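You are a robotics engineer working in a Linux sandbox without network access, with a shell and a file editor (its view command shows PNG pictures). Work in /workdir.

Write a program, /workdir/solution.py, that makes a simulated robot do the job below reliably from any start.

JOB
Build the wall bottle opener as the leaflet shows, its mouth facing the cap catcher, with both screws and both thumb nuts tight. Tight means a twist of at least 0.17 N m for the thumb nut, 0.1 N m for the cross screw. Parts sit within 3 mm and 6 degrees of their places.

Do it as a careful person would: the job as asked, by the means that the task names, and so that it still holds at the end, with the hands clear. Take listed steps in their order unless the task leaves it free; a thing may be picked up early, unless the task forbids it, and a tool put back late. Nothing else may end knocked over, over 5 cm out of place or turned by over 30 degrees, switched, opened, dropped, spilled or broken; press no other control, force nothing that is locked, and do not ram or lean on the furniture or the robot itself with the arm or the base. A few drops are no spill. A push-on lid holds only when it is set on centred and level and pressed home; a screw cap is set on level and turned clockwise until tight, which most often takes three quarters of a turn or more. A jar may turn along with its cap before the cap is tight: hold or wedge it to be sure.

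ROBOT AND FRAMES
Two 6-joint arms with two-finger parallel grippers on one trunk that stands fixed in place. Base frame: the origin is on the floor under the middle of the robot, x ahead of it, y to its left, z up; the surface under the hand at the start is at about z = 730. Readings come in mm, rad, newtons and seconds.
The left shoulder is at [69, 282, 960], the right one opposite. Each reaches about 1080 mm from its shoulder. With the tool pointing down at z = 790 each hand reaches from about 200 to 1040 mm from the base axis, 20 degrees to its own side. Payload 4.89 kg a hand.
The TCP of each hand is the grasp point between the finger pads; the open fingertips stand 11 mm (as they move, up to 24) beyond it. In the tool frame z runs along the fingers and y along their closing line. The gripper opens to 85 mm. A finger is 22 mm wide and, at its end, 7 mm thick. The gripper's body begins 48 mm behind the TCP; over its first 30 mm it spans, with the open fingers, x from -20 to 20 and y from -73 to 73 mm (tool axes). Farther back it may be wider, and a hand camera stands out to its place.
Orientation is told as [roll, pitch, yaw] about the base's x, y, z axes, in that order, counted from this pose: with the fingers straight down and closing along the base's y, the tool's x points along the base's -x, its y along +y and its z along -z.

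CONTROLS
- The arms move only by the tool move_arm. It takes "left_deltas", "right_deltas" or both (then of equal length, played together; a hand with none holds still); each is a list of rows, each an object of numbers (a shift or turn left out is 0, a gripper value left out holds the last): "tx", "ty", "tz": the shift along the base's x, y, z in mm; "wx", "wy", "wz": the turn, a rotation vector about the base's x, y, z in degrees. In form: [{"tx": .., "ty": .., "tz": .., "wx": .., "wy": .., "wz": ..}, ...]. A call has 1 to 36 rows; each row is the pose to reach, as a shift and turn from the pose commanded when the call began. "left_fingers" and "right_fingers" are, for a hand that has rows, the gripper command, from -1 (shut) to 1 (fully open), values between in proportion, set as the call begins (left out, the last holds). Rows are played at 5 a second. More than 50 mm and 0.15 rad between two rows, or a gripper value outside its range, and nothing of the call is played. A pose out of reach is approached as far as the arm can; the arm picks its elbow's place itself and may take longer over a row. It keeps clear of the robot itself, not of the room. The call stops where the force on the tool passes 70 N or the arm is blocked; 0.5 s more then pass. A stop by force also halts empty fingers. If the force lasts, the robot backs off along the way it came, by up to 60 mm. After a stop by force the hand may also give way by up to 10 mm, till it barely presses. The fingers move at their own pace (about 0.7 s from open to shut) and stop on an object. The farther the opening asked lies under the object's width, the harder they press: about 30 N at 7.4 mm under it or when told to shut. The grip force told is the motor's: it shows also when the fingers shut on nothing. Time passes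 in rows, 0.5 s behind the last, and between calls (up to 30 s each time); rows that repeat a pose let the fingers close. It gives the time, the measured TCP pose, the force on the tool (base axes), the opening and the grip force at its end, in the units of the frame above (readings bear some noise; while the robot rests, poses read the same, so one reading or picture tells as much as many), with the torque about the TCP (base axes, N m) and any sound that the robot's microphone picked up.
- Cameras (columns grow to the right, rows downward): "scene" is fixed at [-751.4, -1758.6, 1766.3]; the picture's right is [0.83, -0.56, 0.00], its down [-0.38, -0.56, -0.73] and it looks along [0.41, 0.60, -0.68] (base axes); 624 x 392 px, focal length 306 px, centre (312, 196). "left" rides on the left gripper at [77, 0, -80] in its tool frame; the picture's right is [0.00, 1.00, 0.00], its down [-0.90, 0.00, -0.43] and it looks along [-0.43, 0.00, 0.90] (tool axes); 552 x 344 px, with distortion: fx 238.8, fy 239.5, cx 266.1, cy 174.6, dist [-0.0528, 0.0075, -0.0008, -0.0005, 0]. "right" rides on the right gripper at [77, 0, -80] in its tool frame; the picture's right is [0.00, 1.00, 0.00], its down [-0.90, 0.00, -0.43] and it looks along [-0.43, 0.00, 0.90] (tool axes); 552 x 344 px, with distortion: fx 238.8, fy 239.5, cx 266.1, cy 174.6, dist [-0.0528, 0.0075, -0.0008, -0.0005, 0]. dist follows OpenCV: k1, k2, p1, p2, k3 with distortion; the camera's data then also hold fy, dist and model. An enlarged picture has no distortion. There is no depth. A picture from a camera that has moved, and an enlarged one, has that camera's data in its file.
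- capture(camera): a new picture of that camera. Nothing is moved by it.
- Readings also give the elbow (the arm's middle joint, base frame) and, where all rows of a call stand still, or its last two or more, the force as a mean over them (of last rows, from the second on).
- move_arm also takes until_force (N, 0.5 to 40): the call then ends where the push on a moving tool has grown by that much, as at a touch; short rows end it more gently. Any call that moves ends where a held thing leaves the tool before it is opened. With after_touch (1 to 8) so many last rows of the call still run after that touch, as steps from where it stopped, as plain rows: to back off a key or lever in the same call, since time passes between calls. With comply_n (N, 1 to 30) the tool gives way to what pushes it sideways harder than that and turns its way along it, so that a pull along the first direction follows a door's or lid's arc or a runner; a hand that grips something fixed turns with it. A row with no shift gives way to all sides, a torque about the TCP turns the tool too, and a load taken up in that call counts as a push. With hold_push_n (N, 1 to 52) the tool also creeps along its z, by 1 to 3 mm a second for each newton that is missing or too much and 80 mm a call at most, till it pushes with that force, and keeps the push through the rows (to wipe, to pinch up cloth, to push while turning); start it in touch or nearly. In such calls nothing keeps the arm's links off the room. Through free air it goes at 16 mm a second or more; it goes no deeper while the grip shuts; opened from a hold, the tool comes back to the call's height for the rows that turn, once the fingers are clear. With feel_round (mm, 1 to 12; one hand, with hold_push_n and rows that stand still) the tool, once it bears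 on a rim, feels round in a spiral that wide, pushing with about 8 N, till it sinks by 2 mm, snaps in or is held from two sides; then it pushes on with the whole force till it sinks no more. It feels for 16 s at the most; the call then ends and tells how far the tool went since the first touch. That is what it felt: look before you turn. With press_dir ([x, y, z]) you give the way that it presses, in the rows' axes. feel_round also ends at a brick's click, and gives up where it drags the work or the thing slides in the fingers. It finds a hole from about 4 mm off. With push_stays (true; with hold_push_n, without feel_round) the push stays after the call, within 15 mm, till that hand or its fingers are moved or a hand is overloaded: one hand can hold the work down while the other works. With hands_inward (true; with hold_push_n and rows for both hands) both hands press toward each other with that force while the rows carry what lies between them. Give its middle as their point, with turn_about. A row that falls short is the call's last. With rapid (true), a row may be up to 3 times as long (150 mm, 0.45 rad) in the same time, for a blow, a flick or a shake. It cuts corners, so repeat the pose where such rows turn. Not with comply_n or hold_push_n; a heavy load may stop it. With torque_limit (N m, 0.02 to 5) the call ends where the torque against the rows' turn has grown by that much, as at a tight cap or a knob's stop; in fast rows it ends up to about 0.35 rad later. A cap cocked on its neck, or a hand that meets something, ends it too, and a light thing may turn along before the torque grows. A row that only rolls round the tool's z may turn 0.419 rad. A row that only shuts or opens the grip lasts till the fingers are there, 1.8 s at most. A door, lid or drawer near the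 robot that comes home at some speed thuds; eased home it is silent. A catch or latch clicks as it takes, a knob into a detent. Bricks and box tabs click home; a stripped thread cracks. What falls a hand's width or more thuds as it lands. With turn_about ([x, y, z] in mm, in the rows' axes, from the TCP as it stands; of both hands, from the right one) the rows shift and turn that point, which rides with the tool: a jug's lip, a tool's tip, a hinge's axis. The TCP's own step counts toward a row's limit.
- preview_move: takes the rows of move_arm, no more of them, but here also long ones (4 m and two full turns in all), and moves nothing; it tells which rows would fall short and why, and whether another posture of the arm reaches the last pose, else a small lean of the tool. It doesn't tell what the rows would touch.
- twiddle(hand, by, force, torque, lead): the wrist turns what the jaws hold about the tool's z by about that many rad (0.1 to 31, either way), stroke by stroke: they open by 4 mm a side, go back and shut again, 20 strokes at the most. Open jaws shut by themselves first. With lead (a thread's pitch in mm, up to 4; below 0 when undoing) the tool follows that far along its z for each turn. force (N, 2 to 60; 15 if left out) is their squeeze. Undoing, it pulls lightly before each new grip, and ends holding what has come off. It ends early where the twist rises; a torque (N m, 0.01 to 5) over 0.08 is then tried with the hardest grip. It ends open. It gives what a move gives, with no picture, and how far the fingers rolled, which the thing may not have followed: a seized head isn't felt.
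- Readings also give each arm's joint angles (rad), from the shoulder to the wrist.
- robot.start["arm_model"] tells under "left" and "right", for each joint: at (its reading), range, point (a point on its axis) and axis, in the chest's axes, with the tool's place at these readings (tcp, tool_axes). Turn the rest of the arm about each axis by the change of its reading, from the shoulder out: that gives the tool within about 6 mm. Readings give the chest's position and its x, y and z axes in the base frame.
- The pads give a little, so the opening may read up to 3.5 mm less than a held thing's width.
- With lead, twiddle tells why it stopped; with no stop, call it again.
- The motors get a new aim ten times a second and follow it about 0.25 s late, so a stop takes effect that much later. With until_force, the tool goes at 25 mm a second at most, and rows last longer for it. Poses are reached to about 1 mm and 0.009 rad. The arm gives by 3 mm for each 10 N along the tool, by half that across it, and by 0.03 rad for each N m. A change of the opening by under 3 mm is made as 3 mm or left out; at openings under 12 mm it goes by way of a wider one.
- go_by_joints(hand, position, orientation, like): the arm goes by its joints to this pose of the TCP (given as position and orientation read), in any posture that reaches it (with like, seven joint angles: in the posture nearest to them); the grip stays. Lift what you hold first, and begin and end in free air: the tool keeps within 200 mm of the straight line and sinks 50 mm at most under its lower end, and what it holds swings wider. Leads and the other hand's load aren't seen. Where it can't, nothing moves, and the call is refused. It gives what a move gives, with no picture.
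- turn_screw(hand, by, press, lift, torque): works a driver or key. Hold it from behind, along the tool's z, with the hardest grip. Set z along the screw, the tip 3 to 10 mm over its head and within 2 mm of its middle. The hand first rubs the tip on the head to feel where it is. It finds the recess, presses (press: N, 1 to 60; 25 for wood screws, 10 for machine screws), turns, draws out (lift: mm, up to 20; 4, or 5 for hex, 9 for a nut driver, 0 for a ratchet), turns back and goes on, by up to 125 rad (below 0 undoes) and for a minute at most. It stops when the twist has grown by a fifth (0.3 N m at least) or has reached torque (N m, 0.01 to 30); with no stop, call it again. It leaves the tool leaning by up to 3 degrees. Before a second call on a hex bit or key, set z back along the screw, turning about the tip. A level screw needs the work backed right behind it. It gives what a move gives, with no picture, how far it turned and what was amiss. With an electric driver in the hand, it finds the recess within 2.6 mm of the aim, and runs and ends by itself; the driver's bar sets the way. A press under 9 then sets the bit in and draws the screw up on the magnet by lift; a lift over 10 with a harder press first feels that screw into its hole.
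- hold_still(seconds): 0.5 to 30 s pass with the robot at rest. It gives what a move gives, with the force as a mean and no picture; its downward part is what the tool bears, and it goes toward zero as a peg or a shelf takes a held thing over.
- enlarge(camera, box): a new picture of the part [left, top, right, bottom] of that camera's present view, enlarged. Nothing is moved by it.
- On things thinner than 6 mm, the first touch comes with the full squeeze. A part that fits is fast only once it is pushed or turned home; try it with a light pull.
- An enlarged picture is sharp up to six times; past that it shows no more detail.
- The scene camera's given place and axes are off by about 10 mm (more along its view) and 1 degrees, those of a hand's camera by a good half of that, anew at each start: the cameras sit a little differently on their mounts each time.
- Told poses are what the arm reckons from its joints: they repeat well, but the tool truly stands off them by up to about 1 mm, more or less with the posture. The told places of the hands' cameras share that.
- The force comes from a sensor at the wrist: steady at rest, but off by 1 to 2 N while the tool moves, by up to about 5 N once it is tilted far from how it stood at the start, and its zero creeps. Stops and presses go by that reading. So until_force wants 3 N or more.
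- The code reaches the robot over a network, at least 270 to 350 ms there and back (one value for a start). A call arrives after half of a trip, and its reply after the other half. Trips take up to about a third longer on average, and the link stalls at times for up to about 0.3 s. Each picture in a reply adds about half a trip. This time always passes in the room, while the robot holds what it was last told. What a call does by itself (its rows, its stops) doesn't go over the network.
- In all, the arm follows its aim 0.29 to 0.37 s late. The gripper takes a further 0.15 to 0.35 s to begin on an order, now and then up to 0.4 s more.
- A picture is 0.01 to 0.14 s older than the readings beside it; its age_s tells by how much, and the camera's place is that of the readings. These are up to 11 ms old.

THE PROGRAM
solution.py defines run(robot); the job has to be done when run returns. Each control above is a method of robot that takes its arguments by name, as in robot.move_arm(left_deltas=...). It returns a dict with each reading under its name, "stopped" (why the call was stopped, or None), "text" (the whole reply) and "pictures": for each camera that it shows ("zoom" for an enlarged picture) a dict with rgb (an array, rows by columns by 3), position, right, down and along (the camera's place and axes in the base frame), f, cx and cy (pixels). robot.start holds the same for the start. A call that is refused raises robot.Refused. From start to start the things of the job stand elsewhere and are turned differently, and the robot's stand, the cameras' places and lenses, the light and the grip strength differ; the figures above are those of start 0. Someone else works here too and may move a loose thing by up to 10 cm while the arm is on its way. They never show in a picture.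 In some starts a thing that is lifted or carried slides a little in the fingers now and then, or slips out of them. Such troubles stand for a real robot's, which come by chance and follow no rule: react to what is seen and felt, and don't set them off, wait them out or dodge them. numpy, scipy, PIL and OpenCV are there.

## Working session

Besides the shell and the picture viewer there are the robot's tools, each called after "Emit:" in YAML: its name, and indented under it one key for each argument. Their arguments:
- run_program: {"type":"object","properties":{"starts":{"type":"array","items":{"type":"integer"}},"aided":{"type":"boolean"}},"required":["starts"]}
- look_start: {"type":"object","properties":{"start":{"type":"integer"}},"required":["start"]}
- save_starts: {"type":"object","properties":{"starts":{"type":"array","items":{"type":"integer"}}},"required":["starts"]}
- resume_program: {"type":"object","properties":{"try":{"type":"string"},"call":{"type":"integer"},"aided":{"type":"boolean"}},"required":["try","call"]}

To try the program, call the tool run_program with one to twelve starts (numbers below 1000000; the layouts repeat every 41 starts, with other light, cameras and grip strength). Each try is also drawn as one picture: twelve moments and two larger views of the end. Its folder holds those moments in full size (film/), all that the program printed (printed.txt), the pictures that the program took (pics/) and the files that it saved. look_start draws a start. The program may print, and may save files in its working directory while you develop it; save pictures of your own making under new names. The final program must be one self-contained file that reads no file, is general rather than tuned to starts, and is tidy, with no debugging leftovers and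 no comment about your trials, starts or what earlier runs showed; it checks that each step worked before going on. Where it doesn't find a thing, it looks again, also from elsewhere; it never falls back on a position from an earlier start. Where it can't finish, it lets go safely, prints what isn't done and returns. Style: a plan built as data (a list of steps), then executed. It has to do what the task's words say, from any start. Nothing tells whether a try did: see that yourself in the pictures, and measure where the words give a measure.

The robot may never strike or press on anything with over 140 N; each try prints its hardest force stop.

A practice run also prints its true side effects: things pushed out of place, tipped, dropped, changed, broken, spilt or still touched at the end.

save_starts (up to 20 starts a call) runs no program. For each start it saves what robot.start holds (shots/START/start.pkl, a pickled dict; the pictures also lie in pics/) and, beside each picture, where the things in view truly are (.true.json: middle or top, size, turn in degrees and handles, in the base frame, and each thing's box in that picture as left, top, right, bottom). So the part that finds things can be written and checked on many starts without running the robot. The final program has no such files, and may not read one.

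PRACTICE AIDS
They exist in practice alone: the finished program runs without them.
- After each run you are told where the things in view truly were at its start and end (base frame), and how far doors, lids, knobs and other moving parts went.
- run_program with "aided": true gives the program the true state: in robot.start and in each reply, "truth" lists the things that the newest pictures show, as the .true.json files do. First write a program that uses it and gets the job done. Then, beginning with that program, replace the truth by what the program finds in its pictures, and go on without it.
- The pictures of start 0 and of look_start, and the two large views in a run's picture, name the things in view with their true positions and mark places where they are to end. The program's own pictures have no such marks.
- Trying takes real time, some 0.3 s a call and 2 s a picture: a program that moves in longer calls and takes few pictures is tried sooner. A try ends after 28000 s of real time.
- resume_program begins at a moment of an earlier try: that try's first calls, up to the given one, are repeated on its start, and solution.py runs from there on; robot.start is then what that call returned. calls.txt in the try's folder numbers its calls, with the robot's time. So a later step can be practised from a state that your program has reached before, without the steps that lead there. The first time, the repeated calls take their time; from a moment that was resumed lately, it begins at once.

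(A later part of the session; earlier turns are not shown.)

```bash
cd /workdir; cat src/e_plan.py src/f_find.py
```

```text
# ---------------------------------------------------------------------------------------------------------------------
# Room for the arm, and the choice of grips
# ---------------------------------------------------------------------------------------------------------------------

MAP_CORNER, MAP_SIZE = vec(300, -800), (1000, 1600)
NEAREST_X = 480.0


@dataclass(eq=False)
class Thing:
    """Its place, in the board's frame, is set once it is fitted, and its home is where the robot first took it from. Of a
    lost thing the pose is only where it last was."""
    kind: Kind
    pose: np.ndarray
    place: np.ndarray = None
    home: np.ndarray = None
    lost: bool = False
    tight: bool = False

    @property
    def middle(self):
        return apply(self.pose, self.kind.middle)

    @property
    def boxes(self):
        return [(self.pose @ T, box) for T, box in self.kind.bulk]


FINGER = np.r_[skin(block(both(11), (0, 7), (-7, 0)), 5), skin(block(both(11), (0, 14), (-38, -7)), 6)]
KNUCKLE = np.r_[skin(block(both(14), (0, 26), (-52, -39)), 13), skin(block(both(20), (0, 30), (-72, -58)), 14)]
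BODY = np.concatenate(
    [skin(box, 18) for box in (block(both(20), both(68), (-98, -66)), block((-57, -30), both(18), (-125, -83)),
                               block((60, 99), both(14), (-118, -83)))]
    + [[39 * along(a) + z * Z for a in range(0, 360, 24) for z in range(-205, -99, 21)]])
BALL = 48 * unit(np.array([p for p in itertools.product((-1, 0, 1), (-1, 0, 1), (-1, 0)) if any(p)], float))


def carried(poses, points):
    return points @ np.swapaxes(poses[:, :3, :3], 1, 2) + poses[:, None, :3, 3]


class Relief:
    """The height of everything on the table, mm by mm."""

    def __init__(self, things):
        self.heights = np.full(MAP_SIZE, TABLE, np.float32)
        self.widened = {0: self.heights}
        for thing in things:
            for T, box in thing.boxes:
                self.add(T, box)

    def add(self, T, box):
        corners = apply(T, corners_of(box))[:, :2] - MAP_CORNER
        low, high = (np.clip(c, 0, MAP_SIZE).astype(int) for c in (corners.min(0), corners.max(0) + 2))
        x, y = np.mgrid[low[0]:high[0], low[1]:high[1]]
        feet = apply(inv(T), np.stack([x + MAP_CORNER[0], y + MAP_CORNER[1], 0 * x], -1))
        up = np.where(np.abs(T[2, :3]) < 1e-9, 1e-9, T[2, :3])
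        a, b = (box[0] - feet) / up, (box[1] - feet) / up
        bottom, top = np.minimum(a, b).max(-1), np.maximum(a, b).min(-1)
        self.heights[x, y] = np.maximum(self.heights[x, y], np.where(top >= bottom, top, 0))

    def at(self, points, margin=0):
        """The greatest height within a margin of each point."""
        if margin not in self.widened:
            self.widened[margin] = cv2.dilate(
                self.heights, cv2.getStructuringElement(cv2.MORPH_ELLIPSE, (2 * margin + 1,) * 2))
        cells = np.clip(np.round(points[..., :2] - MAP_CORNER), 0, np.subtract(MAP_SIZE, 1)).astype(int)
        return self.widened[margin][cells[..., 0], cells[..., 1]]

    def above(self, points, margin):
        return (points[..., 2] - self.at(points, margin)).min(-1)

    def room(self, hand, poses, width, opening, margin=1):
        """How far the hand could sink from each pose while its fingers are anywhere from a width to an opening."""
        def pair(points, span):
            points = points + vec(0, span / 2, fingertip(width))
            return np.r_[points, points * vec(1, -1, 1)]

        if len(poses) == 0:
            return np.zeros(0)
        spans = np.linspace(width, opening, 2 + int(opening - width) // 16)
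        fingers = np.concatenate([pair(FINGER, span) for span in spans])
        middle, ahead, link = hand.wrist(poses)
        elbow_side = hand.sign * np.cross(Z, ahead)
        forearm_end = [middle - 105 * link + s * elbow_side for s in (0, 45, 90, 135)]
        joints = np.stack([middle, middle - 50 * link] + forearm_end, 1)
        return np.min([self.above(carried(poses, fingers), margin),
                       self.above(carried(poses, np.r_[pair(KNUCKLE, opening), BODY]), 8) - 4,
                       self.above((joints[:, :, None] + BALL).reshape(len(poses), -1, 3), 20) - 15], axis=0)

    def shows(self, point, eye):
        path = point + np.outer(np.arange(4, 200, 2), unit(eye - point))
        return self.above(path, 0) > 0


def way_in(tool):
    """The way that the fingers come down on a thing: as steeply as they can without moving along their closing line."""
    closing = tool[..., :3, 1]
    return unit(closing * closing[..., 2:] - Z)


def failures(poses, shunned):
    """How many of the shunned tool poses are much the same as each of these."""
    return sum(np.abs((poses - tool)[..., :3, :] * (40, 40, 40, 1)).max((-1, -2)) < 8 for tool in shunned)


def holds(relief, hand, T, kind, grips, hardness=1.0, spare=0.0, shunned=()):
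    """For each grip, the best tool pose for a thing at this pose, and its cost; that is infinite if none will do.
    Spare is the reach to be kept in hand; below zero it also lets the fingers graze. Shunned tool poses have failed before."""
    poses = T @ np.array(kind.twins)[:, None] @ np.array([grip.tool for grip in grips])
    widths, skew = np.array([grip.width for grip in grips]), np.abs(poses[..., 2, 1])
    usable = (skew < (0.3 if kind.turned else 0.8)) & (poses[..., 2, 2] < -0.4)
    usable[usable] = hand.reaches(poses[usable], spare) & hand.reaches(shifted(poses[usable], Z * 70), spare)
    costs = np.full(usable.shape, np.inf)
    for width in set(widths[usable.any(0)]):
        chosen = usable & (widths == width)
        chosen[chosen] = relief.room(hand, poses[chosen], width, width + 6) > 0.3 + min(spare, 0)
        for back in (12, 30):
            askew = chosen & (skew > 0.3)
            chosen[askew] = relief.room(hand, shifted(poses[askew], -back * way_in(poses[askew])), width, width + 6) > 0
        tools = poses[chosen]
        lean = np.degrees(np.arccos(np.clip(-tools[:, 2, 2], -1, 1)))
        costs[chosen] = (hardness * (lean / 45) ** 2 + 10 * skew[chosen]
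                         + 0.8 * (relief.room(hand, tools, width, width + 9, margin=3) < 0)
                         + 0.5 * ~hand.reaches(tools, 25) + 0.4 * (hand.roll(tools) / 170) ** 2)
    costs += 2 * failures(poses, shunned)
    best = costs.argmin(0), np.arange(len(grips))
    return costs[best] + [grip.cost / 2 for grip in grips], poses[best]


def hold_costs(relief, hands, T, kind, **options):
    costs, poses = zip(*[holds(relief, hand, T, kind, kind.grips, **options) for hand in hands])
    return np.array(costs), np.array(poses)


@dataclass
class Leg:
    """One carry: by this hand in this grip, from a tool pose to a stop on the table or, with no stop, to its goal."""
    hand: Hand
    grip: Grip
    tool: np.ndarray
    stop: np.ndarray


def next_leg(relief, hands, thing, finish, stops, shunned=()):
    """The first carry of the cheapest way to get a thing into a grip for its job, or None. Finish is what the job costs
    with each hand in each grip. Stops are pairs of the pose in which it is let go and the pose in which it then lies."""
    kind, stop_cost = thing.kind, 2.5
    first, tools = hold_costs(relief, hands, thing.pose, kind, shunned=shunned)
    options = [(first + finish, None)]
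    if np.isfinite(first.min()) and (first + finish).min() > first.min() + finish.min() + stop_cost:
        arrive = np.array([hold_costs(relief, hands, T, kind)[0] for T, _ in stops])
        leave = np.array([costs if T is then else hold_costs(relief, hands, then, kind)[0]
                          for costs, (T, then) in zip(arrive, stops)])
        onward, between = (leave + finish).min((1, 2)), (leave[:, None] + arrive[None]).min((2, 3))
        for _ in range(2):
            onward = np.minimum(onward, (between + onward + stop_cost).min(1))
        options += [(first + costs + stop_cost + rest, T) for (T, _), costs, rest in zip(stops, arrive, onward)]
    costs, stop = min(options, key=lambda option: option[0].min())
    h, g = np.unravel_index(costs.argmin(), costs.shape)
    return Leg(hands[h], kind.grips[g], tools[h, g], stop) if np.isfinite(costs.min()) else None


def rake(relief, others, hand, thing, anchor, distance, toward=None):
    """A way to shift a point of a thing with shut fingers, toward a heading or else toward the hand: its cost, the tool's
    pose behind the thing and its shift. Others is the relief without the thing."""
    floor = others.at(thing.middle)
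    outward, options = heading_of(anchor - hand.base), [(np.inf, None, None)]
    asides, ahead = ((0, -30, 30, -60, 60, -90, 90), outward + 180) if toward is None else ((0, -30, 30), toward)
    for aside, lean, yaw in itertools.product(asides, (0, 12, 24, 36, 45), (0, 90, -90)):
        way, R = along(ahead + aside), tool_axes(outward + wrap(ahead + aside - outward, 180) + yaw, lean, outward)
        lowest = ((corners_of(block(both(11), both(7), (0, fingertip(0))))) @ R[2]).min()
        start = pose(np.r_[(anchor - fingertip(0) * R[:, 2])[:2], floor + 1.5 - lowest], R)
        behind = shifted(start[None], -np.outer(np.arange(6, thing.kind.radius + 40, 3), way))
        clear = relief.room(hand, behind, 0, 0, margin=3) > 0.5
        start = behind[clear.argmax()]
        path = shifted(start[None], np.outer(np.arange(0, distance + 12, 4), way))
        if (clear.any() and anchor[0] + way[0] * distance > NEAREST_X and hand.reaches(path).all()
                and hand.reaches(shifted(start, Z * 70)) and others.room(hand, path, 0, 0).min() > 0.5):
            options.append(((lean / 30) ** 2 + (aside / 45) ** 2 + (yaw == 0) / 3, start, way * (distance + 5)))
    return min(options, key=lambda option: option[0])


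# ---------------------------------------------------------------------------------------------------------------------
# Finding things by their colours and outlines
# ---------------------------------------------------------------------------------------------------------------------

ALIKE = {"oak": {"maple"}, "steel": {"black"}}
DICE = np.random.default_rng(0)


@dataclass
class Guess:
    """A pose, the net area in the right colour that it covers, what share of its outline that is, which of the kind's rests
    it is, if any, and the pictures that show it."""
    pose: np.ndarray
    area: float
    fill: float
    rest: int
    views: list


class Search:
    """What some pictures say for and against a kind of thing, apart from the things that are known to be there."""

    def __init__(self, kind, views, known):
        self.kind, self.views = kind, views
        materials = {coat.material for coat in kind.coats}
        materials = materials.union(*[ALIKE.get(material, ()) for material in materials])
        alike = [thing for thing in known if thing.kind is LEAFLET
                 or materials & ({"walnut"} if thing.kind is RACK else {coat.material for coat in thing.kind.coats})]
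        self.maps = {}
        for view in views:
            blind = view.outline([box for thing in alike for box in thing.boxes], 5 if kind is SCREW else 2)
            blind |= view.outline([(view.tool, box) for box in view.finger_boxes], 1)
            seen = (~blind).astype(np.float32)
            boxes = [box for thing in known for box in thing.boxes]
            doubt, covered = np.where(view.outline(boxes), np.float32(-0.25), np.float32(-1)), view.outline(boxes, -2)
            self.maps[view] = [np.dstack([np.maximum(2 * view.share(coat.material, covered) - 1, doubt) * seen, seen])
                               for coat in kind.coats]

    def patches(self, relief, low, high):
        """Parts of a stretch of the table that show the kind's colour, each as points on what lies there."""
        step = np.clip(self.kind.radius / 8, 1.5, 5)
        x, y = np.mgrid[low[0]:high[0]:step, low[1]:high[1]:step]
        floor = np.dstack([x, y, relief.at(np.dstack([x, y]))])
        height = np.median(apply(self.kind.lying(turn(self.kind.rests[0]), 0, 0, 0), self.kind.coats[0].points)[:, 2])
        total = np.zeros(x.shape + (2,))
        for view in self.views:
            total += sample(self.maps[view][0], view.project(floor + Z * height))
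        shows = (total[..., 0] > -0.2 * total[..., 1]) & (total[..., 1] > 0.5)
        labels, _ = ndimage.label(ndimage.binary_opening(shows, np.ones((2, 2))))
        sizes = np.bincount(labels.ravel())[1:]
        least = 0.02 * np.linalg.norm(self.kind.coats[0].areas, axis=1).sum() / step ** 2
        return [floor[labels == i + 1] for i in np.argsort(-sizes)[:12] if sizes[i] > least]

    def likeness(self, poses, views):
        """For each pose, the area of the right colour less that of a wrong one, and the area that is seen."""
        total = np.zeros((len(poses), 2))
        for i, coat in enumerate(self.kind.coats):
            points, areas = carried(poses, coat.points), coat.areas @ np.swapaxes(poses[:, :3, :3], 1, 2)
            for view in views:
                facing = np.maximum(dot(unit(view.eye - points), areas), 0)
                total += (facing[..., None] * sample(self.maps[view][i], view.project(points))).sum(1)
        return total.T / len(views)

    def cover(self, T, views):
        """The same for one pose, as that area and its share of what is seen. A loose part is gone over pixel by pixel."""
        if not self.kind.grips:
            area, seen = self.likeness(T[None], views)[:, 0]
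            return area, area / max(seen, 1)
        total, foot = np.zeros(2), np.r_[apply(T, self.kind.middle)[:2], TABLE]
        for view in views:
            inside = view.outline([(T @ frame, box) for frame, box in self.kind.bulk])
            total += np.max([layer[inside] for layer in self.maps[view]], axis=0).sum(0) / view.scale(foot) ** 2
        return total[0] / len(views), total[0] / max(total[1], 1)

    def climb(self, poses, views, spread):
        """Moves each pose by ever smaller random steps to where it covers the most of its colour."""
        for shrink in 0.75 ** np.arange(10):
            steps = DICE.normal(size=(len(poses), 16, 6)) * spread * shrink * (DICE.random((len(poses), 16, 6)) < 0.6)
            steps[:, 0] = 0
            trials = np.repeat(poses[:, None], 16, 1)
            middles = trials[..., :3, :3] @ self.kind.middle + trials[..., :3, 3]
            trials[..., :3, :3] = turn(steps[..., 3:].reshape(-1, 3)).reshape(-1, 16, 3, 3) @ trials[..., :3, :3]
            trials[..., :3, 3] = middles + steps[..., :3] - trials[..., :3, :3] @ self.kind.middle
            scores = self.likeness(trials.reshape(-1, 4, 4), views)[0].reshape(-1, 16)
            poses = trials[np.arange(len(poses)), scores.argmax(1)]
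        return poses

    def seeds(self, patch, rest, views):
        """The best few of many poses in one rest that are strewn over a patch, each turned another way."""
        kind = self.kind
        yaws = [0] if kind.spins(rest) else (-3, 0, 3) if kind is LEAFLET else range(0, 360, 15)
        poses = np.array([kind.lying(turn(Z * yaw) @ turn(rest), 0, 0, 0) for yaw in yaws])[np.arange(480) % len(yaws)]
        poses[:, :2, 3] = -poses[:, :2, :3] @ kind.coats[0].points.mean(0)
        poses[:, :3, 3] += patch[DICE.integers(len(patch), size=len(poses))]
        poses, chosen = poses[np.argsort(-self.likeness(poses, views)[0])], []
        while len(poses) and len(chosen) < 3:
            chosen.append(poses[0])
            for twin in kind.twins[:1] if kind.turned else kind.twins:
                poses = poses[dot(poses[:, :3, :3], (chosen[-1] @ twin)[:3, :3]).sum(1) < 2.5]
        return chosen

    def guesses(self, relief, low, high, loose):
        """For each patch in a stretch of the table, the poses that would explain it; the best come first. A loose thing
        may also lean on others."""
        found, radius = [], self.kind.radius
        spread = vec(radius / 5, radius / 5, 0, 0, 0, 2 if self.kind is LEAFLET else 10)
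        for patch in self.patches(relief, low, high):
            probes, centre = patch[None, ::len(patch) // 50 + 1] + Z * 5, patch.mean(0)
            shown = {view: sample(self.maps[view][0], view.project(probes))[0, :, 1].mean() for view in self.views}
            views = [view for view in shown if shown[view] > 0.1]
            views = sorted(views, key=lambda view: -shown[view] ** 2 * view.scale(centre))[:4]
            if views:
                rests, poses = zip(*[(i, T) for i, rest in enumerate(self.kind.rests + self.kind.perches)
                                     for T in self.seeds(patch, rest, views)])
                poses = self.climb(np.array(poses), views, spread)
                guesses = [Guess(T, *self.cover(T, views), rest, views) for rest, T in zip(rests, poses)]
                if loose:
                    poses = np.array([guess.pose for guess in sorted(guesses, key=lambda guess: -guess.area)[:6]])
                    poses = self.climb(poses, views, spread + vec(0, 0, radius / 8, 12, 12, 0))
                    guesses += [Guess(T, *self.cover(T, views), None, views) for T in poses]
                found.append(sorted(guesses, key=lambda guess: -guess.area))
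        return sorted(found, key=lambda guesses: -guesses[0].area)
```

```bash
cd /workdir; sed -n 1,330p src/g_bench.py
```

```text
# ---------------------------------------------------------------------------------------------------------------------
# The bench: where things are, and how the hands move over them, look at them, take them and put them down
# ---------------------------------------------------------------------------------------------------------------------

WORK_AREA = vec(380, -560), vec(1180, 520)
OVERVIEW = [(540, 380, 0), (720, 380, 0), (840, 380, 14), (820, 130, 14), (720, 130, 0), (540, 130, 0)]
MEETING = vec(580, 0, 940)


@dataclass
class Load:
    thing: Thing
    grip: Grip
    held: np.ndarray


def level(T):
    """The same pose of a turned thing, spun about its axis till its y is level."""
    axis = T[:3, 2]
    y = unit(np.cross(Z, axis)) if abs(axis[2]) < 0.9999 else unit(np.cross(axis, X))
    return pose(T[:3, 3], np.column_stack([np.cross(y, axis), y, axis]))


def spun(kind, T, angle):
    """A pose turned about the vertical through the thing's middle."""
    middle = apply(T, kind.middle)
    return pose(middle, turn(Z * angle)) @ pose(-middle) @ T


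def nearest_twin(kind, T, goal):
    """The pose that is the same as the goal for this kind and takes the least turn from a pose."""
    if kind.turned:
        return pose(goal[:3, 3], swing(T[:3, 2], goal[:3, 2]) @ T[:3, :3])
    return min((goal @ twin for twin in kind.twins), key=lambda twin: gap(twin, T)[1])


def sits_at(kind, T, goal):
    """Whether a thing is seen to be where it belongs: each corner of it, or the middle and the axis of a turned one."""
    goal, points = nearest_twin(kind, T, goal), [kind.middle] if kind.turned else kind.corners
    off = apply(T, points) - apply(goal, points)
    return np.linalg.norm(off[:, :2], axis=1).max() < 3 and np.abs(off[:, 2]).max() < 3.4 and gap(T, goal)[1] < 20


def slips(axis, *amounts):
    """Nudges along one of the six ways to move, each amount in both directions."""
    return [np.eye(6)[axis] * amount * sign for amount in amounts for sign in (1, -1)]


class Bench:
    def __init__(self, robot):
        self.robot = robot
        self.hands = left, right = Hand(robot, "left"), Hand(robot, "right")
        left.mate, right.mate = right, left
        self.things, self.shunned, self.surveyed, self.stuck = [], [], False, False

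    def all(self, kind):
        return [thing for thing in self.things if thing.kind is kind]

    @property
    def board(self):
        return self.all(BOARD)[0]

    @property
    def empty_hands(self):
        return [hand for hand in self.hands if not hand.load]

    def fitted(self, kind, place):
        return next((thing for thing in self.all(kind)
                     if thing.place is not None and np.allclose(thing.place[:2, 3], place[:2, 3])), None)

    def holder(self, kind):
        return next((hand for hand in self.hands if hand.load and hand.load.thing.kind is kind), None)

    def update(self):
        """What is fitted goes with the board, and what is held with its hand."""
        for thing in self.things:
            if thing.place is not None:
                thing.pose = self.board.pose @ thing.place
        for hand in self.hands:
            if hand.load:
                hand.load.thing.pose = hand.pose @ hand.load.held

    def standing(self, *without):
        """What is known to stand on the table."""
        self.update()
        without += tuple(hand.load.thing for hand in self.hands if hand.load)
        return [thing for thing in self.things if thing not in without and not thing.lost
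                and not (thing.place is not None and self.board in without)]

    def relief(self, *without):
        return Relief(self.standing(*without))

    # Moving about

    def lift_for(self, hand, poses, relief, opening, cruise=36.0):
        """How much higher than each pose the hand and its load have to be to pass over everything that is known, and at
        a cruising height over the table."""
        poses = np.array(poses)
        spans = sorted((hand.opening, hand.opening if opening is None else opening))
        room = relief.room(hand, poses, *spans, margin=8) - 12
        lowest = poses[:, 2, 3] + 24 * poses[:, 2, 2] - 11
        if hand.load:
            points = carried(poses @ hand.load.held, hand.load.thing.kind.skin)
            room = np.minimum(room, relief.above(points, 8) - (12 if hand.load.grip in DRIVER_BUTT else 22))
            lowest = np.minimum(lowest, points[..., 2].min(1))
        return -np.minimum(room, lowest - TABLE - cruise)

    def travel(self, hand, goal, opening=None):
        """Goes to a pose while the other hand waits aside. A pose that is not reached is shunned from then on."""
        self.park(hand.mate)
        self.shunned.append(goal)
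        self.cross(hand, goal, opening)
        self.shunned.pop()

    def park(self, hand):
        rest = pose((400, 600 * hand.sign, 1000), tool_axes())
        if gap(hand.aim, rest)[0] > 10:
            self.cross(hand, rest)

    def cross(self, hand, goal, opening=None):
        """Goes up, across and down to a pose, if need be by way of a point nearer to the shoulder."""
        relief, start = self.relief(), hand.aim
        middle = (start[:3, 3] + goal[:3, 3]) / 2
        toward_base = unit((hand.base - middle) * vec(1, 1, 0))
        detours = [middle + toward_base * distance + Z * 40 for distance in (0, 100, 200, -100)]
        for via in [[]] + [[pose(p, tool_axes(hand.heading(p)))] for p in detours]:
            stages = [start] + via + [goal]
            line = np.array([start] + [T for a, b in zip(stages, stages[1:]) for T in hand.between(a, b, 9, 2)])
            away = np.min([np.linalg.norm(line[:, :2, 3] - end[:2, 3], axis=1) for end in (start, goal)], axis=0)
            lift = self.lift_for(hand, line, relief, opening, np.clip(away - 10, 36, 100))
            floor = ndimage.maximum_filter1d((line[:, 2, 3] + lift) * (lift > 0), 9)
            floor = np.minimum(np.maximum.accumulate(floor), np.maximum.accumulate(floor[::-1])[::-1])
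            line = shifted(line, np.outer(np.maximum(floor - line[:, 2, 3], 0), Z))
            if hand.reaches(line, -3).all():
                break
        else:
            raise Setback(f"the {hand.side} hand has no way there")
        corners = [line[0], *line[4:-1:4], line[-1]]
        across = [T for a, b in zip(corners, corners[1:]) for T in hand.between(a, b, 48, 8.2)]
        rise = hand.between(start, line[0], 20) + [line[0]] if gap(start, line[0])[0] > 1 else []
        sink = [line[-1]] * 2 + hand.between(line[-1], goal, 20) if gap(goal, line[-1])[0] > 1 else []
        if rise and opening is not None:
            hand.follow(rise)
            rise = []
        hand.follow(rise + across + sink, opening)

    # Looking

    def fit(self, thing, views, slack, reaches=(5, 3, 2, 1, 0.7), start=None, about=None, sweeps=(), enough=0.85,
            shape=None, **options):
        """Fits a thing to pictures, leaving out what other things hide; the board counts with the parts on it. The slack counts about the base's axes through
        the thing's middle, unless a frame is given. Till the fit is good enough, each sweep tries the best so far anew
        with each of its nudges."""
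        self.update()
        start = thing.pose if start is None else start
        middle, parts = apply(start, thing.kind.middle), []
        if thing.kind is BOARD:
            parts = [other for other in self.things if other.place is not None and not other.kind.turned]
            shape = Assembly([(BOARD, pose())] + [(part.kind, part.place) for part in parts])
        near = [other for other in self.things
                if other not in (thing, *parts) and other.kind is not LEAFLET and not other.lost
                and np.linalg.norm(other.middle - middle) < other.kind.radius + thing.kind.radius + 80]
        for view in views:
            view.screens = [(T, [box]) for other in near for T, box in other.boxes]
            view.screens += [(hand.pose, finger_boxes(hand.opening, 3)) for hand in self.hands
                             if hand.load and hand.load.thing is thing and hand is not view.hand]
        about, shape = pose(middle) if about is None else about, shape or thing.kind.shape
        best = fit(views, shape, start, slack, reaches, about, **options)
        for sweep in sweeps:
            for change in sweep:
                if best.support < enough:
                    other = fit(views, shape, nudge(about, change) @ inv(about) @ start, slack, reaches, about)
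                    best = other if other.support > best.support + 0.02 and other.count > 0.7 * best.count else best
            start = best.pose
        DEV.fit(thing, views, start, best)  # DEV
        return best

    def align(self, views):
        """Shifts each picture's camera till the board lies right in it, so that the pictures agree on what is near it."""
        for view in views:
            seen = self.fit(self.board, [view], (1.5, 1.5, 1.5, 0.1, 0.1, 0.2), (3, 2, 1, 0.7, 0.5))
            if seen.support > 0.6 and seen.count > 60:
                view.frame = self.board.pose @ inv(seen.pose) @ view.frame

    def overview(self):
        """Pictures of the whole table."""
        views = []
        for hand in self.empty_hands:
            for x, y, lean in OVERVIEW:
                self.travel(hand, pose((x, y * hand.sign, 1060), tool_axes(0, lean)), MAX_OPENING)
                views.append(hand.look())
            if hand.table_colour is None:
                near = [views[-6], views[-5], views[-2], views[-1]]
                hand.table_colour = np.median([view.colours[::4, ::4] for view in near], axis=(0, 1, 2))
        return views

    def vantages(self, hand, point, span, relief):
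        """Tool poses from which the camera sees a point, the best first."""
        heading, found = hand.heading(point), []
        yaws, leans = range(-135, 136, 45), (0, 15, 30, 42)
        for yaw, lean, offset, extra in itertools.product(yaws, leans, (25, -20), (0, 45, 100)):
            R = tool_axes(heading + yaw, lean, heading)
            T = pose(point - R @ vec(offset, 0, 65 + 0.35 * span + extra), R)
            cost = lean / 20 + abs(yaw) / 150 + extra / 40 + (offset < 0) / 2
            found.append((cost + 2 * failures(T, self.shunned), T))
        poses = np.array([T for _, T in sorted(found, key=lambda pair: pair[0])])
        poses = poses[hand.reaches(poses, 5)]
        poses = poses[relief.room(hand, poses, 85, 85, margin=8) > 12]
        return sorted(poses, key=lambda T: not relief.shows(point, apply(T, CAMERA_MOUNT[:3, 3])))

    def watch(self, hand, point):
        """Has the other hand's camera see a point from the side, as square as it can to how this hand's camera sees it."""
        watcher, relief, options = hand.mate, self.relief(), []
        seen_along = heading_of(point - apply(hand.pose, CAMERA_MOUNT[:3, 3]))
        for aside, distance, lean in itertools.product(range(-16, 81, 16), (400, 470, 330), (25, 12, 38)):
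            heading = heading_of(point - watcher.base) - watcher.sign * aside
            R = tool_axes(heading, lean, heading)
            T = pose(point - R @ apply(CAMERA_MOUNT, Z * distance), R)
            apart = np.linalg.norm(apply(T, -Z * WRIST_TO_TCP) - apply(hand.pose, -Z * WRIST_TO_TCP))
            if apart > 260 and watcher.reaches(T, 10) and relief.room(watcher, T[None], 85, 85, margin=8)[0] > 12:
                askew = wrap(heading - seen_along - 90, 180)
                cost = (askew / 30) ** 2 + abs(lean - 25) / 13 + abs(distance - 400) / 100
                options.append((cost + 2 * failures(T, self.shunned), T))
        if not options:
            raise Setback(f"the {watcher.side} hand cannot watch the other")
        _, T = min(options, key=lambda option: option[0])
        if gap(T, watcher.aim)[0] > 40:
            self.shunned.append(T)
            self.cross(watcher, T, MAX_OPENING)
            self.shunned.pop()
        self.check_grip(hand)

    def look_at(self, point, span, thing=None):
        """Two pictures, from two sides, of a place or of a thing that is thought to be there."""
        relief = self.relief(thing)
        point = np.r_[point[:2], max(point[2], relief.at(point) + 2)]
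        for hand in sorted(self.empty_hands, key=lambda hand: np.linalg.norm(point - hand.base)):
            poses = self.vantages(hand, point, span, relief)
            sights = [apply(T, CAMERA_MOUNT[:3, 3]) - point for T in poses]
            if len(poses) > 1:
                views, aside = [], (T for T, sight in zip(poses, sights) if angle_between(sight, sights[0]) > 34)
                for T in (next(aside, poses[-1]), poses[0]):
                    self.travel(hand, T, MAX_OPENING)
                    views.append(hand.look(point, span))
                return views
        return []

    def sightings(self, thing, views, area=WORK_AREA):
        """Rough poses at which pictures from afar seem to show a thing, the likeliest first."""
        known = self.standing(thing)
        found = Search(thing.kind, views, known).guesses(Relief(known), *np.clip(area, *WORK_AREA), loose=False)
        return [guesses for guesses in found if guesses[0].fill > 0.1]

    def spot(self, thing, views):
        """Finds roughly where a thing lies in pictures of the whole table, or else counts it as lost."""
        sightings = self.sightings(thing, views)
        if sightings:
            guesses = [guess for guess in sightings[0] if guess.area >= 0.75 * sightings[0][0].area]
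            guesses = [guess for guess in guesses if guess.rest == min(other.rest for other in guesses)]
            fits = [self.fit(thing, guess.views, (8, 8, 0, 0, 0, 6), (8, 5, 3, 2, 1.5, 1), guess.pose) for guess in guesses]
            best, guess = max(zip(fits, guesses), key=lambda pair: pair[0].support + pair[1].area / guesses[0].area)
            thing.pose = guess.pose if thing.kind is SCREW else best.pose
        thing.lost = not sightings

    def whereabouts(self, thing):
        """Where a thing may be: where it was, round about there, or anywhere on the table."""
        kind, last = thing.kind, thing.middle
        if not thing.lost:
            yield thing.pose
        thing.lost, reach = True, 200 + kind.radius
        views = self.look_at(np.r_[last[:2], TABLE], 300 + kind.radius)
        round_about = last[:2] - reach, last[:2] + reach
        yield from (guesses[0].pose for guesses in self.sightings(thing, views, round_about)[:3])
        yield from (guesses[0].pose for guesses in self.sightings(thing, self.overview())[:6])

    def inspect(self, thing, hints=()):
        """Finds just how a loose thing lies. Hints are further poses in which it may be."""
        tried, best = [], (0, None)
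        for T in self.whereabouts(thing):
            middle = apply(T, thing.kind.middle)
            if sum(np.linalg.norm(middle - p) < 8 for p in tried) < 2:
                tried.append(middle)
                best = max(best, self.recognise(thing, T, hints), key=lambda result: result[0])
                if best[0] > (0.7 if thing.kind is BOARD else 0.47):
                    break
        if best[0] < 0.35:
            raise Setback(f"the {thing.kind.name} is not to be found")
        thing.pose, thing.lost = level(best[1]) if thing.kind.turned else best[1], False

    def recognise(self, thing, rough, hints):
        """Looks closely at a thing that is thought to lie at a rough pose: how well it shows there, and in which pose."""
        kind, middle = thing.kind, apply(rough, thing.kind.middle)
        views = self.look_at(middle, 2 * kind.radius + 40, thing)
        if not views:
            return 0, rough
        known = self.standing(thing)
        for other in known:
            if other.place is None and np.linalg.norm(other.middle - middle) < other.kind.radius + kind.radius + 25:
                seen = self.fit(other, views, (1.5, 1.5, 0, 0, 0, 1), (3, 2, 1, 0.7))
                other.pose = seen.pose if seen.support > 0.5 and seen.count > 30 else other.pose
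                if other is self.board:
                    self.align(views)
        search, relief, reach = Search(kind, views, self.standing(thing)), Relief(known), kind.radius + 15
        guesses = sum(search.guesses(relief, middle[:2] - reach, middle[:2] + reach, loose=kind is not BOARD)[:2], [])
        most = max([guess.area for guess in guesses] + [0.2 * kind.radius ** 2])
        guesses = [guess for guess in guesses if guess.area > 0.6 * most]
        starts = [(T, True) for T in (rough, *hints) if np.linalg.norm(apply(T, kind.middle) - middle) < reach]
        for resting, count in ((True, 9), (False, 3)):
            starts += [(guess.pose, resting) for guess in guesses if (guess.rest is not None) == resting][:count]
        reaches = np.clip(kind.radius / 5, 2.5, 6) * vec(1, 0.7, 0.45, 0.3, 0.2) + 0.15

        def judge(start, resting, sweeps=()):
            slack = (4, 4, 0.5, 0, 0, 15) if resting else (4, 4, 4, 10, 10, 15)
            about = flat(*apply(start, kind.middle), yaw_of(start))
            seen = self.fit(thing, views, slack, reaches, start, about, sweeps)
            T = shifted(seen.pose, Z * resting * (start[2, 3] - seen.pose[2, 3]))
            area, fill = search.cover(T, views)
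            sunk = T[2, 3] + kind.lowest(T[:3, :3]) < TABLE - 2.5
            floats = relief.above(apply(T, kind.skin), 1) > 2.5
            merit = seen.support + 0.5 * min(area / most, 1.2) + 0.07 * resting - sunk - 0.3 * floats
            return merit, seen.support, fill, T, resting

        found = [judge(*start) for start in starts]
        *_, T, resting = max(found, key=lambda entry: entry[0])
        sweeps = [slips(0, *reaches[0] * np.arange(1, 2 + kind.radius // 45)), slips(1, reaches[0])]
        found += [judge(spun(kind, T, 180), resting), judge(T, resting, sweeps)]
        _, support, fill, T, _ = max(found, key=lambda entry: entry[0])
        DEV.recognised(self, thing, views, found, starts)  # DEV
```

```bash
cd /workdir; sed -n 331,630p src/g_bench.py
```

```text
        return support * (fill > 0.1 or support > 0.7), T

    def calibrate(self, hand, first):
        """Finds how the camera sits on its hand, from pictures of the board from several sides, and how far the hand
        stands off from the table's height or from where the first hand has seen the board."""
        board = self.board
        middle = board.middle * vec(1, 1, 0) + Z * (TABLE + 150)
        while not hand.reaches(pose(middle + Z * 90, tool_axes(hand.heading(middle))), 10):
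            middle += 10 * unit((hand.base - middle) * vec(1, 1, 0))
        heading, views = hand.heading(middle), []
        for lift, yaw, lean in ((90, 0, 0), (0, -110, 0), (0, 0, 22), (0, 110, 0)):
            T = pose(middle + Z * lift - 2 * lean * along(heading), tool_axes(heading + yaw, lean, heading))
            self.travel(hand, T, MAX_OPENING)
            views.append(hand.look(apply(board.pose, Z * BOARD_TOP), 270))
        support, T, lens_error = 0, board.pose, pose()
        for attempt in range(60):
            x, y, yaw, *shift = DICE.normal(0, 5 * (attempt > 1), 6)
            for view in views:
                view.frame = view.tool @ CAMERA_MOUNT @ pose(lens_error[:3, 3] / 2 + shift)
            seen = self.fit(board, views, (6, 6, 1.5, 0, 0, 5), (10, 8, 6, 4, 3, 2, 2, 1.5, 1, 0.7, 0.7),
                            T @ flat(x, y, TABLE - T[2, 3], yaw / 3 + 180 * (first and attempt % 4 == 1)),
                            lens_slack=(6, 6, 9, 0.7, 0.7, 0.7))
            if seen.support > support:
                support, T, lens_error = seen.support, seen.pose, inv(views[0].tool @ CAMERA_MOUNT) @ views[0].frame
            if support > 0.9:
                break
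        offset = Z * (T[2, 3] - TABLE) if first else T[:3, 3] - board.pose[:3, 3]
        DEV.log("lens", hand.side, support, attempt + 1, lens_error[:3, 3], rotvec_of(lens_error[:3, :3]), offset)  # DEV
        if support < 0.8 or np.linalg.norm(offset) > 6:
            raise Setback("the board is not where it was seen")
        hand.lens_error, hand.offset = lens_error, hand.offset + offset
        hand.pose, hand.aim, board.pose = shifted(hand.pose, -offset), shifted(hand.aim, -offset), shifted(T, -offset)

    # Taking and putting down

    def free_spots(self, kind, count=2):
        """Places on the table that both hands reach and that have the most room round them."""
        room = cv2.distanceTransform((self.relief().heights <= TABLE).astype(np.uint8), cv2.DIST_L2, 3)
        spots = [(room[tuple((vec(x, y) - MAP_CORNER).astype(int))], vec(x, y))
                 for x in range(500, 801, 20) for y in range(-340, 341, 20)]
        chosen = []
        for _, p in sorted(spots, key=lambda s: 0.1 * np.linalg.norm(s[1] - (600, 0)) - min(s[0], kind.radius + 100)):
            if len(chosen) < count and all(np.linalg.norm(p - q) > 160 for q in chosen):
                chosen.append(p)
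        return chosen

    def stops(self, kind):
        """Poses in which a thing can be let go on the table, each with the pose in which it then lies."""
        stops = []
        for spot in self.free_spots(kind):
            for tilt, rest in [(rest, rest) for rest in kind.rests] + [(tilt, kind.rests[0]) for tilt in kind.topples]:
                for heading in [0] if kind.spins(tilt) else range(0, 360, 45):
                    T = kind.lying(turn(Z * heading) @ turn(tilt), *spot)
                    stops.append((T, T if tilt is rest else kind.lying(turn(Z * heading) @ turn(rest), *spot)))
        relief = self.relief()
        return [stop for stop in stops if relief.at(apply(stop[0], kind.skin), 8).max() <= TABLE] or stops

    def take(self, hand, thing, grip, tool):
        """Picks a thing up with the tool at this pose, after a last look at it from just above."""
        kind, relief, way = thing.kind, self.relief(thing), way_in(tool)
        heights = np.arange(25, 200, 3)
        lifts = self.lift_for(hand, shifted(tool, -np.outer(heights, way)), self.relief(), MAX_OPENING)
        height = heights[np.argmax(lifts <= 0)]
        self.shunned.append(tool)
        self.travel(hand, shifted(tool, -way * height), MAX_OPENING)
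        view = hand.look(thing.middle, 2 * kind.radius + 16)
        seen = self.fit(thing, [view], (3, 3, 0.2, 0, 0, 5), (4, 2.5, 1.5, 1, 0.6))
        DEV.seen("last look", thing, seen)  # DEV
        if seen.count > 15 and seen.support < 0.3 or np.linalg.norm(apply(seen.pose, kind.middle) - thing.middle) > 5:
            raise Setback(f"the {kind.name} is not where it was seen")
        change = shifted(seen.pose, Z * (thing.pose[2, 3] - seen.pose[2, 3])) @ inv(thing.pose)
        thing.pose, tool = change @ thing.pose, change @ tool
        opening = next((span for span in (grip.width + 14, grip.width + 10)
                        if relief.room(hand, tool[None], grip.width, span, margin=3)[0] > 0), grip.width + 6)
        above = shifted(tool, -way * height)
        hand.follow(hand.between(hand.aim, above) + [above] * 3, opening)
        empty = hand.force
        hand.settle(shifted(tool, -way * (height - 10)))
        if hand.feel(way * (way @ (tool[:3, 3] - hand.pose[:3, 3])), force=5, step=5):
            if way @ (tool[:3, 3] - hand.pose[:3, 3]) > 3:
                raise Setback(f"the fingers met something above the {kind.name}")
            hand.move(shifted(hand.aim, -way))
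        self.grasp(hand, thing, grip)
        thing.home = thing.pose if thing.home is None else thing.home
        foot = hand.aim
        hand.follow([shifted(foot, Z * h) for h in (2, 4, 6, 6, 6, 6)])
        DEV.log("weight", kind.name, empty - hand.force)  # DEV
        if (empty - hand.force)[2] > kind.weight + 2.8:
            hand.move(foot, step=2)
            self.let_go(hand)
            raise Setback(f"the {kind.name} is caught on something")
        self.shunned.pop()
        hand.move(shifted(foot, Z * 25), step=10)
        self.check_load(hand)

    def grasp(self, hand, thing, grip):
        """Shuts the fingers, which centre the thing between them."""
        before = hand.opening
        hand.fingers(0)
        DEV.log("grasp", thing.kind.name, hand.side, "opening", hand.opening, "of", grip.width, "force", hand.force)  # DEV
        if abs(hand.opening + 0.5 - grip.width) > min(3.2, grip.width / 3):
            hand.fingers(before)
            raise Setback(f"the fingers missed the {thing.kind.name}")
        held = inv(hand.pose) @ thing.pose
        ideal = min((inv(twin @ grip.tool) for twin in thing.kind.twins), key=lambda T: gap(T, held)[1])
        pinched = apply(inv(ideal), vec(0, 0, fingertip(grip.width) - 6))
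        R = swing(held[:3, :3] @ ideal[1, :3], Y) @ held[:3, :3]
        hand.load = Load(thing, grip, pose(apply(held, pinched) * vec(1, 0, 1) - R @ pinched, R))
        thing.place = None

    def check_grip(self, hand):
        """Makes sure that the hand still has its load."""
        if hand.opening < 2:
            hand.lose()
        if hand.opening < hand.load.grip.width - 5 and hand.load.grip not in DRIVER_BUTT:
            raise Setback(f"the {hand.load.thing.kind.name} has twisted in the fingers")
        self.update()

    def check_load(self, hand):
        """Finds how the load sits in the fingers, where it may have slid or turned."""
        self.check_grip(hand)
        load, kind, pads = hand.load, hand.load.thing.kind, hand.pads
        views = [hand.look(load.thing.middle, 2 * kind.radius + 10)]
        seen = self.fit(load.thing, views, (0.5, 0.5, 0.3, 0.5, 1, 0.5), (1, 0.7, 0.5, 0.5), about=pads)
        slides, turns = kind.radius * vec(0.05, 0.1, 0.17, 0.25, 0.35, 0.47), (4, 8, 13, 19, 26, 34)
        sweeps = [slips(4, *turns) + slips(0, *slides) + slips(2, *slides),
                  slips(4, *turns[:3]) + slips(0, *slides[:3]) + slips(2, *slides[:3])]
        slid = self.fit(load.thing, views, (2, 0.5, 2, 0.7, 4, 0.7), (3, 2, 1.5, 1, 0.6, 0.5), about=pads, enough=0.8,
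                        sweeps=sweeps * (seen.support < (0.6 if kind.turned else 0.8)))
        if slid.support > seen.support + (0.18 if kind.turned else 0.1) and slid.count > 0.7 * seen.count:
            seen = slid
        before = load.held  # DEV
        load.held = inv(hand.pose) @ seen.pose
        DEV.loaded(hand, seen, before)  # DEV
        self.update()

    def face(self, hand, poses, hardness=1.0):
        """Chooses the pose to which the load is best brought in its present grip, and the way round; None if there is none."""
        load, kind, relief = hand.load, hand.load.thing.kind, self.relief()
        grips = [Grip(flat(0, 0, 0, spin) @ inv(load.held), load.grip.width, 0, True)
                 for spin in ((0, 4, 7.5, 11) if kind.turned else (0,))]
        options = [(cost, tool, T) for T in poses
                   for cost, tool in zip(*holds(relief, hand, T, kind, grips, hardness, -2, self.shunned))]
        cost, tool, T = min(options, key=lambda option: option[0])
        if np.isinf(cost):
            return None
        load.held = inv(tool) @ T
        return T

    def let_go(self, hand, spare=8.0):
        load, hand.load = hand.load, None
        load.thing.pose = hand.pose @ load.held
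        hand.fingers(load.grip.width + spare)
        hand.move(shifted(hand.aim, -35 * way_in(hand.aim)), step=12)

    def lay(self, hand, wanted=None):
        """Puts the load down on the table: at the pose that is wanted if it can, or else wherever it can."""
        kind = hand.load.thing.kind
        T = None if wanted is None else self.face(hand, [wanted])
        T = self.face(hand, [T for T, _ in self.stops(kind)]) if T is None else T
        if T is None:
            T = kind.lying(tool_axes(hand.heading(MEETING)) @ hand.load.held[:3, :3], *self.free_spots(kind)[0])
        self.travel(hand, shifted(T @ inv(hand.load.held), Z * 24))
        hand.feel(-Z * 29, force=3.5, step=4)
        self.let_go(hand)

    def shove(self, thing, anchors, distance, hands=None, toward=None):
        """Shifts a thing by one of some points on it, with the fingertips behind it: toward a heading, or else nearer."""
        reliefs = self.relief(), self.relief(thing)
        options = [(*rake(*reliefs, hand, thing, anchor, distance, toward), hand)
                   for anchor in anchors for hand in hands or self.hands]
        cost, start, shift, hand = min(options, key=lambda option: option[0])
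        if np.isinf(cost):
            raise Setback(f"there is no way to take the {thing.kind.name}")
        DEV.log("shove", thing.kind.name, hand.side, cost, start[:3, 3], shift)  # DEV
        thing.home = thing.pose if thing.home is None else thing.home
        self.travel(hand, shifted(start, Z * 40), 0)
        if hand.feel(-Z * 40, force=4, step=5):
            hand.move(shifted(hand.aim, Z * 1.5))
        hand.feel(shift, force=14, step=5)
        thing.pose = shifted(thing.pose, (hand.pose[:3, 3] - start[:3, 3] - 5 * unit(shift)) * vec(1, 1, 0))
        hand.move(shifted(hand.aim, -4 * unit(shift)))
        hand.move(shifted(hand.aim, Z * 40), step=12)

    def fetch(self, thing, finish, goals=()):
        """Takes a thing up in a grip that suits its job, laying it down on the way if need be, and tells with which hand.
        Finish gives the job's costs for a relief. If the thing turns out to be at one of the goals, it is left there."""
        kind = thing.kind
        for _ in range(7):
            self.inspect(thing, goals)
            if any(sits_at(kind, thing.pose, goal) for goal in goals):
                return None
            relief, stops = self.relief(thing), self.stops(kind)
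            leg = next_leg(relief, self.hands, thing, finish(relief), stops, self.shunned)
            blocker = self.blocker(thing, leg is None)
            DEV.leg(thing, leg, blocker)  # DEV
            if blocker:
                self.move_aside(blocker)
            elif leg is None:
                self.dislodge(thing)
            else:
                self.take(leg.hand, thing, leg.grip, leg.tool)
                if leg.stop is None:
                    return leg.hand
                self.lay(leg.hand, leg.stop)
        raise Setback(f"the {kind.name} would not come into a good grip")

    def dislodge(self, thing):
        """Shifts a thing that the hands cannot get at or, if it lies against the board, pushes the board away from it."""
        kind, board, half = thing.kind, self.board, BOARD.corners.max(0) * vec(1, 1, 0)
        point = apply(inv(board.pose), thing.middle) * vec(1, 1, 0)
        inward = np.clip(point, -half, half) - point
        if 0 < np.linalg.norm(inward) < kind.radius + 25 and self.can_take(thing, board):
            beside = point + np.outer((-40, 40, -70, 70), np.cross(Z, unit(inward)))
            with suppress(Setback):
                self.shove(board, apply(board.pose, np.clip(beside, -0.85 * half, 0.85 * half)), 22,
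                           toward=yaw_of(board.pose) + heading_of(inward))
                return self.inspect(board)
        axis = np.eye(3)[np.ptp(kind.corners, axis=0).argmax()]
        self.shove(thing, apply(thing.pose, kind.middle + np.outer((0, -0.7, 0.7), axis) * kind.radius), 40)

    def blocker(self, thing, stuck):
        """A loose part that lies on a thing or, if the hands are stuck, one that keeps them from it."""
        top = Relief([thing])
        loose = [other for other in self.standing(thing) if other.kind.grips and other.place is None]
        for other in loose:
            if other.middle[2] > top.at(other.middle) > TABLE + 1:
                return other
        for other in loose if stuck else ():
            if (np.linalg.norm(other.middle - thing.middle) < other.kind.radius + thing.kind.radius + 60
                    and self.can_take(other) and self.can_take(thing, other) and not self.can_take(thing)):
                return other
        return None

    def can_take(self, thing, *without):
        return np.isfinite(hold_costs(self.relief(thing, *without), self.hands, thing.pose, thing.kind)[0]).any()

    def move_aside(self, thing):
        spot = thing.kind.lying(turn(thing.kind.rests[0]), *self.free_spots(thing.kind)[0])
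        self.lay(self.fetch(thing, lambda relief: hold_costs(relief, self.hands, spot, thing.kind)[0]), spot)

    def hold_out(self, giver, grips):
        """Holds a load out to the other hand, which looks at it from the side. Tells in which of some grips that hand is to
        take it, and the pose of its tool in the load's frame."""
        taker, load = giver.mate, giver.load
        thing, lengthwise = load.thing, 2 if load.grip in DRIVER_BUTT else 0
        for _ in range(3):
            options = []
            for grip, on_thing in ((grip, twin @ grip.tool) for grip in grips for twin in thing.kind.twins):
                facing = load.held @ on_thing
                down, across = unit(Z + facing[:3, 2]), unit(facing[:3, 2] - Z)
                in_tool = np.array([across, down, np.cross(across, down)])
                giving = pose(MEETING, np.column_stack([giver.sign * Y, -Z, -giver.sign * X]) @ in_tool)
                taking = giving @ facing
                if giver.reaches(giving) and taker.reaches(taking) and abs(facing[2, 2]) < 0.35:
                    options.append((max(abs(giver.roll(giving)), abs(taker.roll(taking))), giving, grip, on_thing))
            if not options:
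                break
            _, giving, grip, on_thing = min(options, key=lambda option: option[0])
            self.travel(giver, giving)
            self.watch(giver, apply(giving @ load.held, thing.kind.middle))
            seen = self.fit(thing, [taker.look(thing.middle, 2 * thing.kind.radius + 20)], (2, 1.5, 2, 0.7, 3, 0.7),
                            about=giver.pads, enough=0.6,
                            sweeps=[slips(4, 3, 6), slips(lengthwise, 5, 10, 15), slips(4, *range(4, 50, 4))])
            DEV.seen("side look", thing, seen)  # DEV
            if seen.support < 0.3:
                break
            swung, load.held = gap(seen.pose, thing.pose)[1], inv(giver.pose) @ seen.pose
            if swung < 15:
                self.update()
                return grip, on_thing
        raise Setback(f"the hands cannot pass the {thing.kind.name}")

    def hand_over(self, giver, grips):
        """Passes a load in mid air to the other hand, in one of some grips, with the hands leaning toward each other."""
        taker, thing, back = giver.mate, giver.load.thing, pose(-Z * 85)
        grip, on_thing = self.hold_out(giver, grips)
        self.cross(taker, thing.pose @ on_thing @ back, MAX_OPENING)
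        try:
            taker.move(thing.pose @ on_thing @ pose(-Z * 20), step=15)
            view = taker.look(thing.middle, 1.5 * thing.kind.radius)
            seen = self.fit(thing, [view], (1, 1, 0.3, 0.2, 0.2, 0.2), (4, 3, 2, 1, 0.7), about=taker.pose @ pose(Z * 35))
            DEV.seen("hand-over", thing, seen)  # DEV
            taking = (seen.pose if seen.support > 0.3 else thing.pose) @ on_thing
            taker.move(taking, grip.width + 20, step=6)
            thing.pose = taking @ inv(on_thing)
            self.grasp(taker, thing, grip)
            giver.load = None
        finally:
            idle = taker if giver.load else giver
            idle.fingers(MAX_OPENING)
            idle.move(idle.aim @ back, step=20)
            self.park(idle)
        return taker
```

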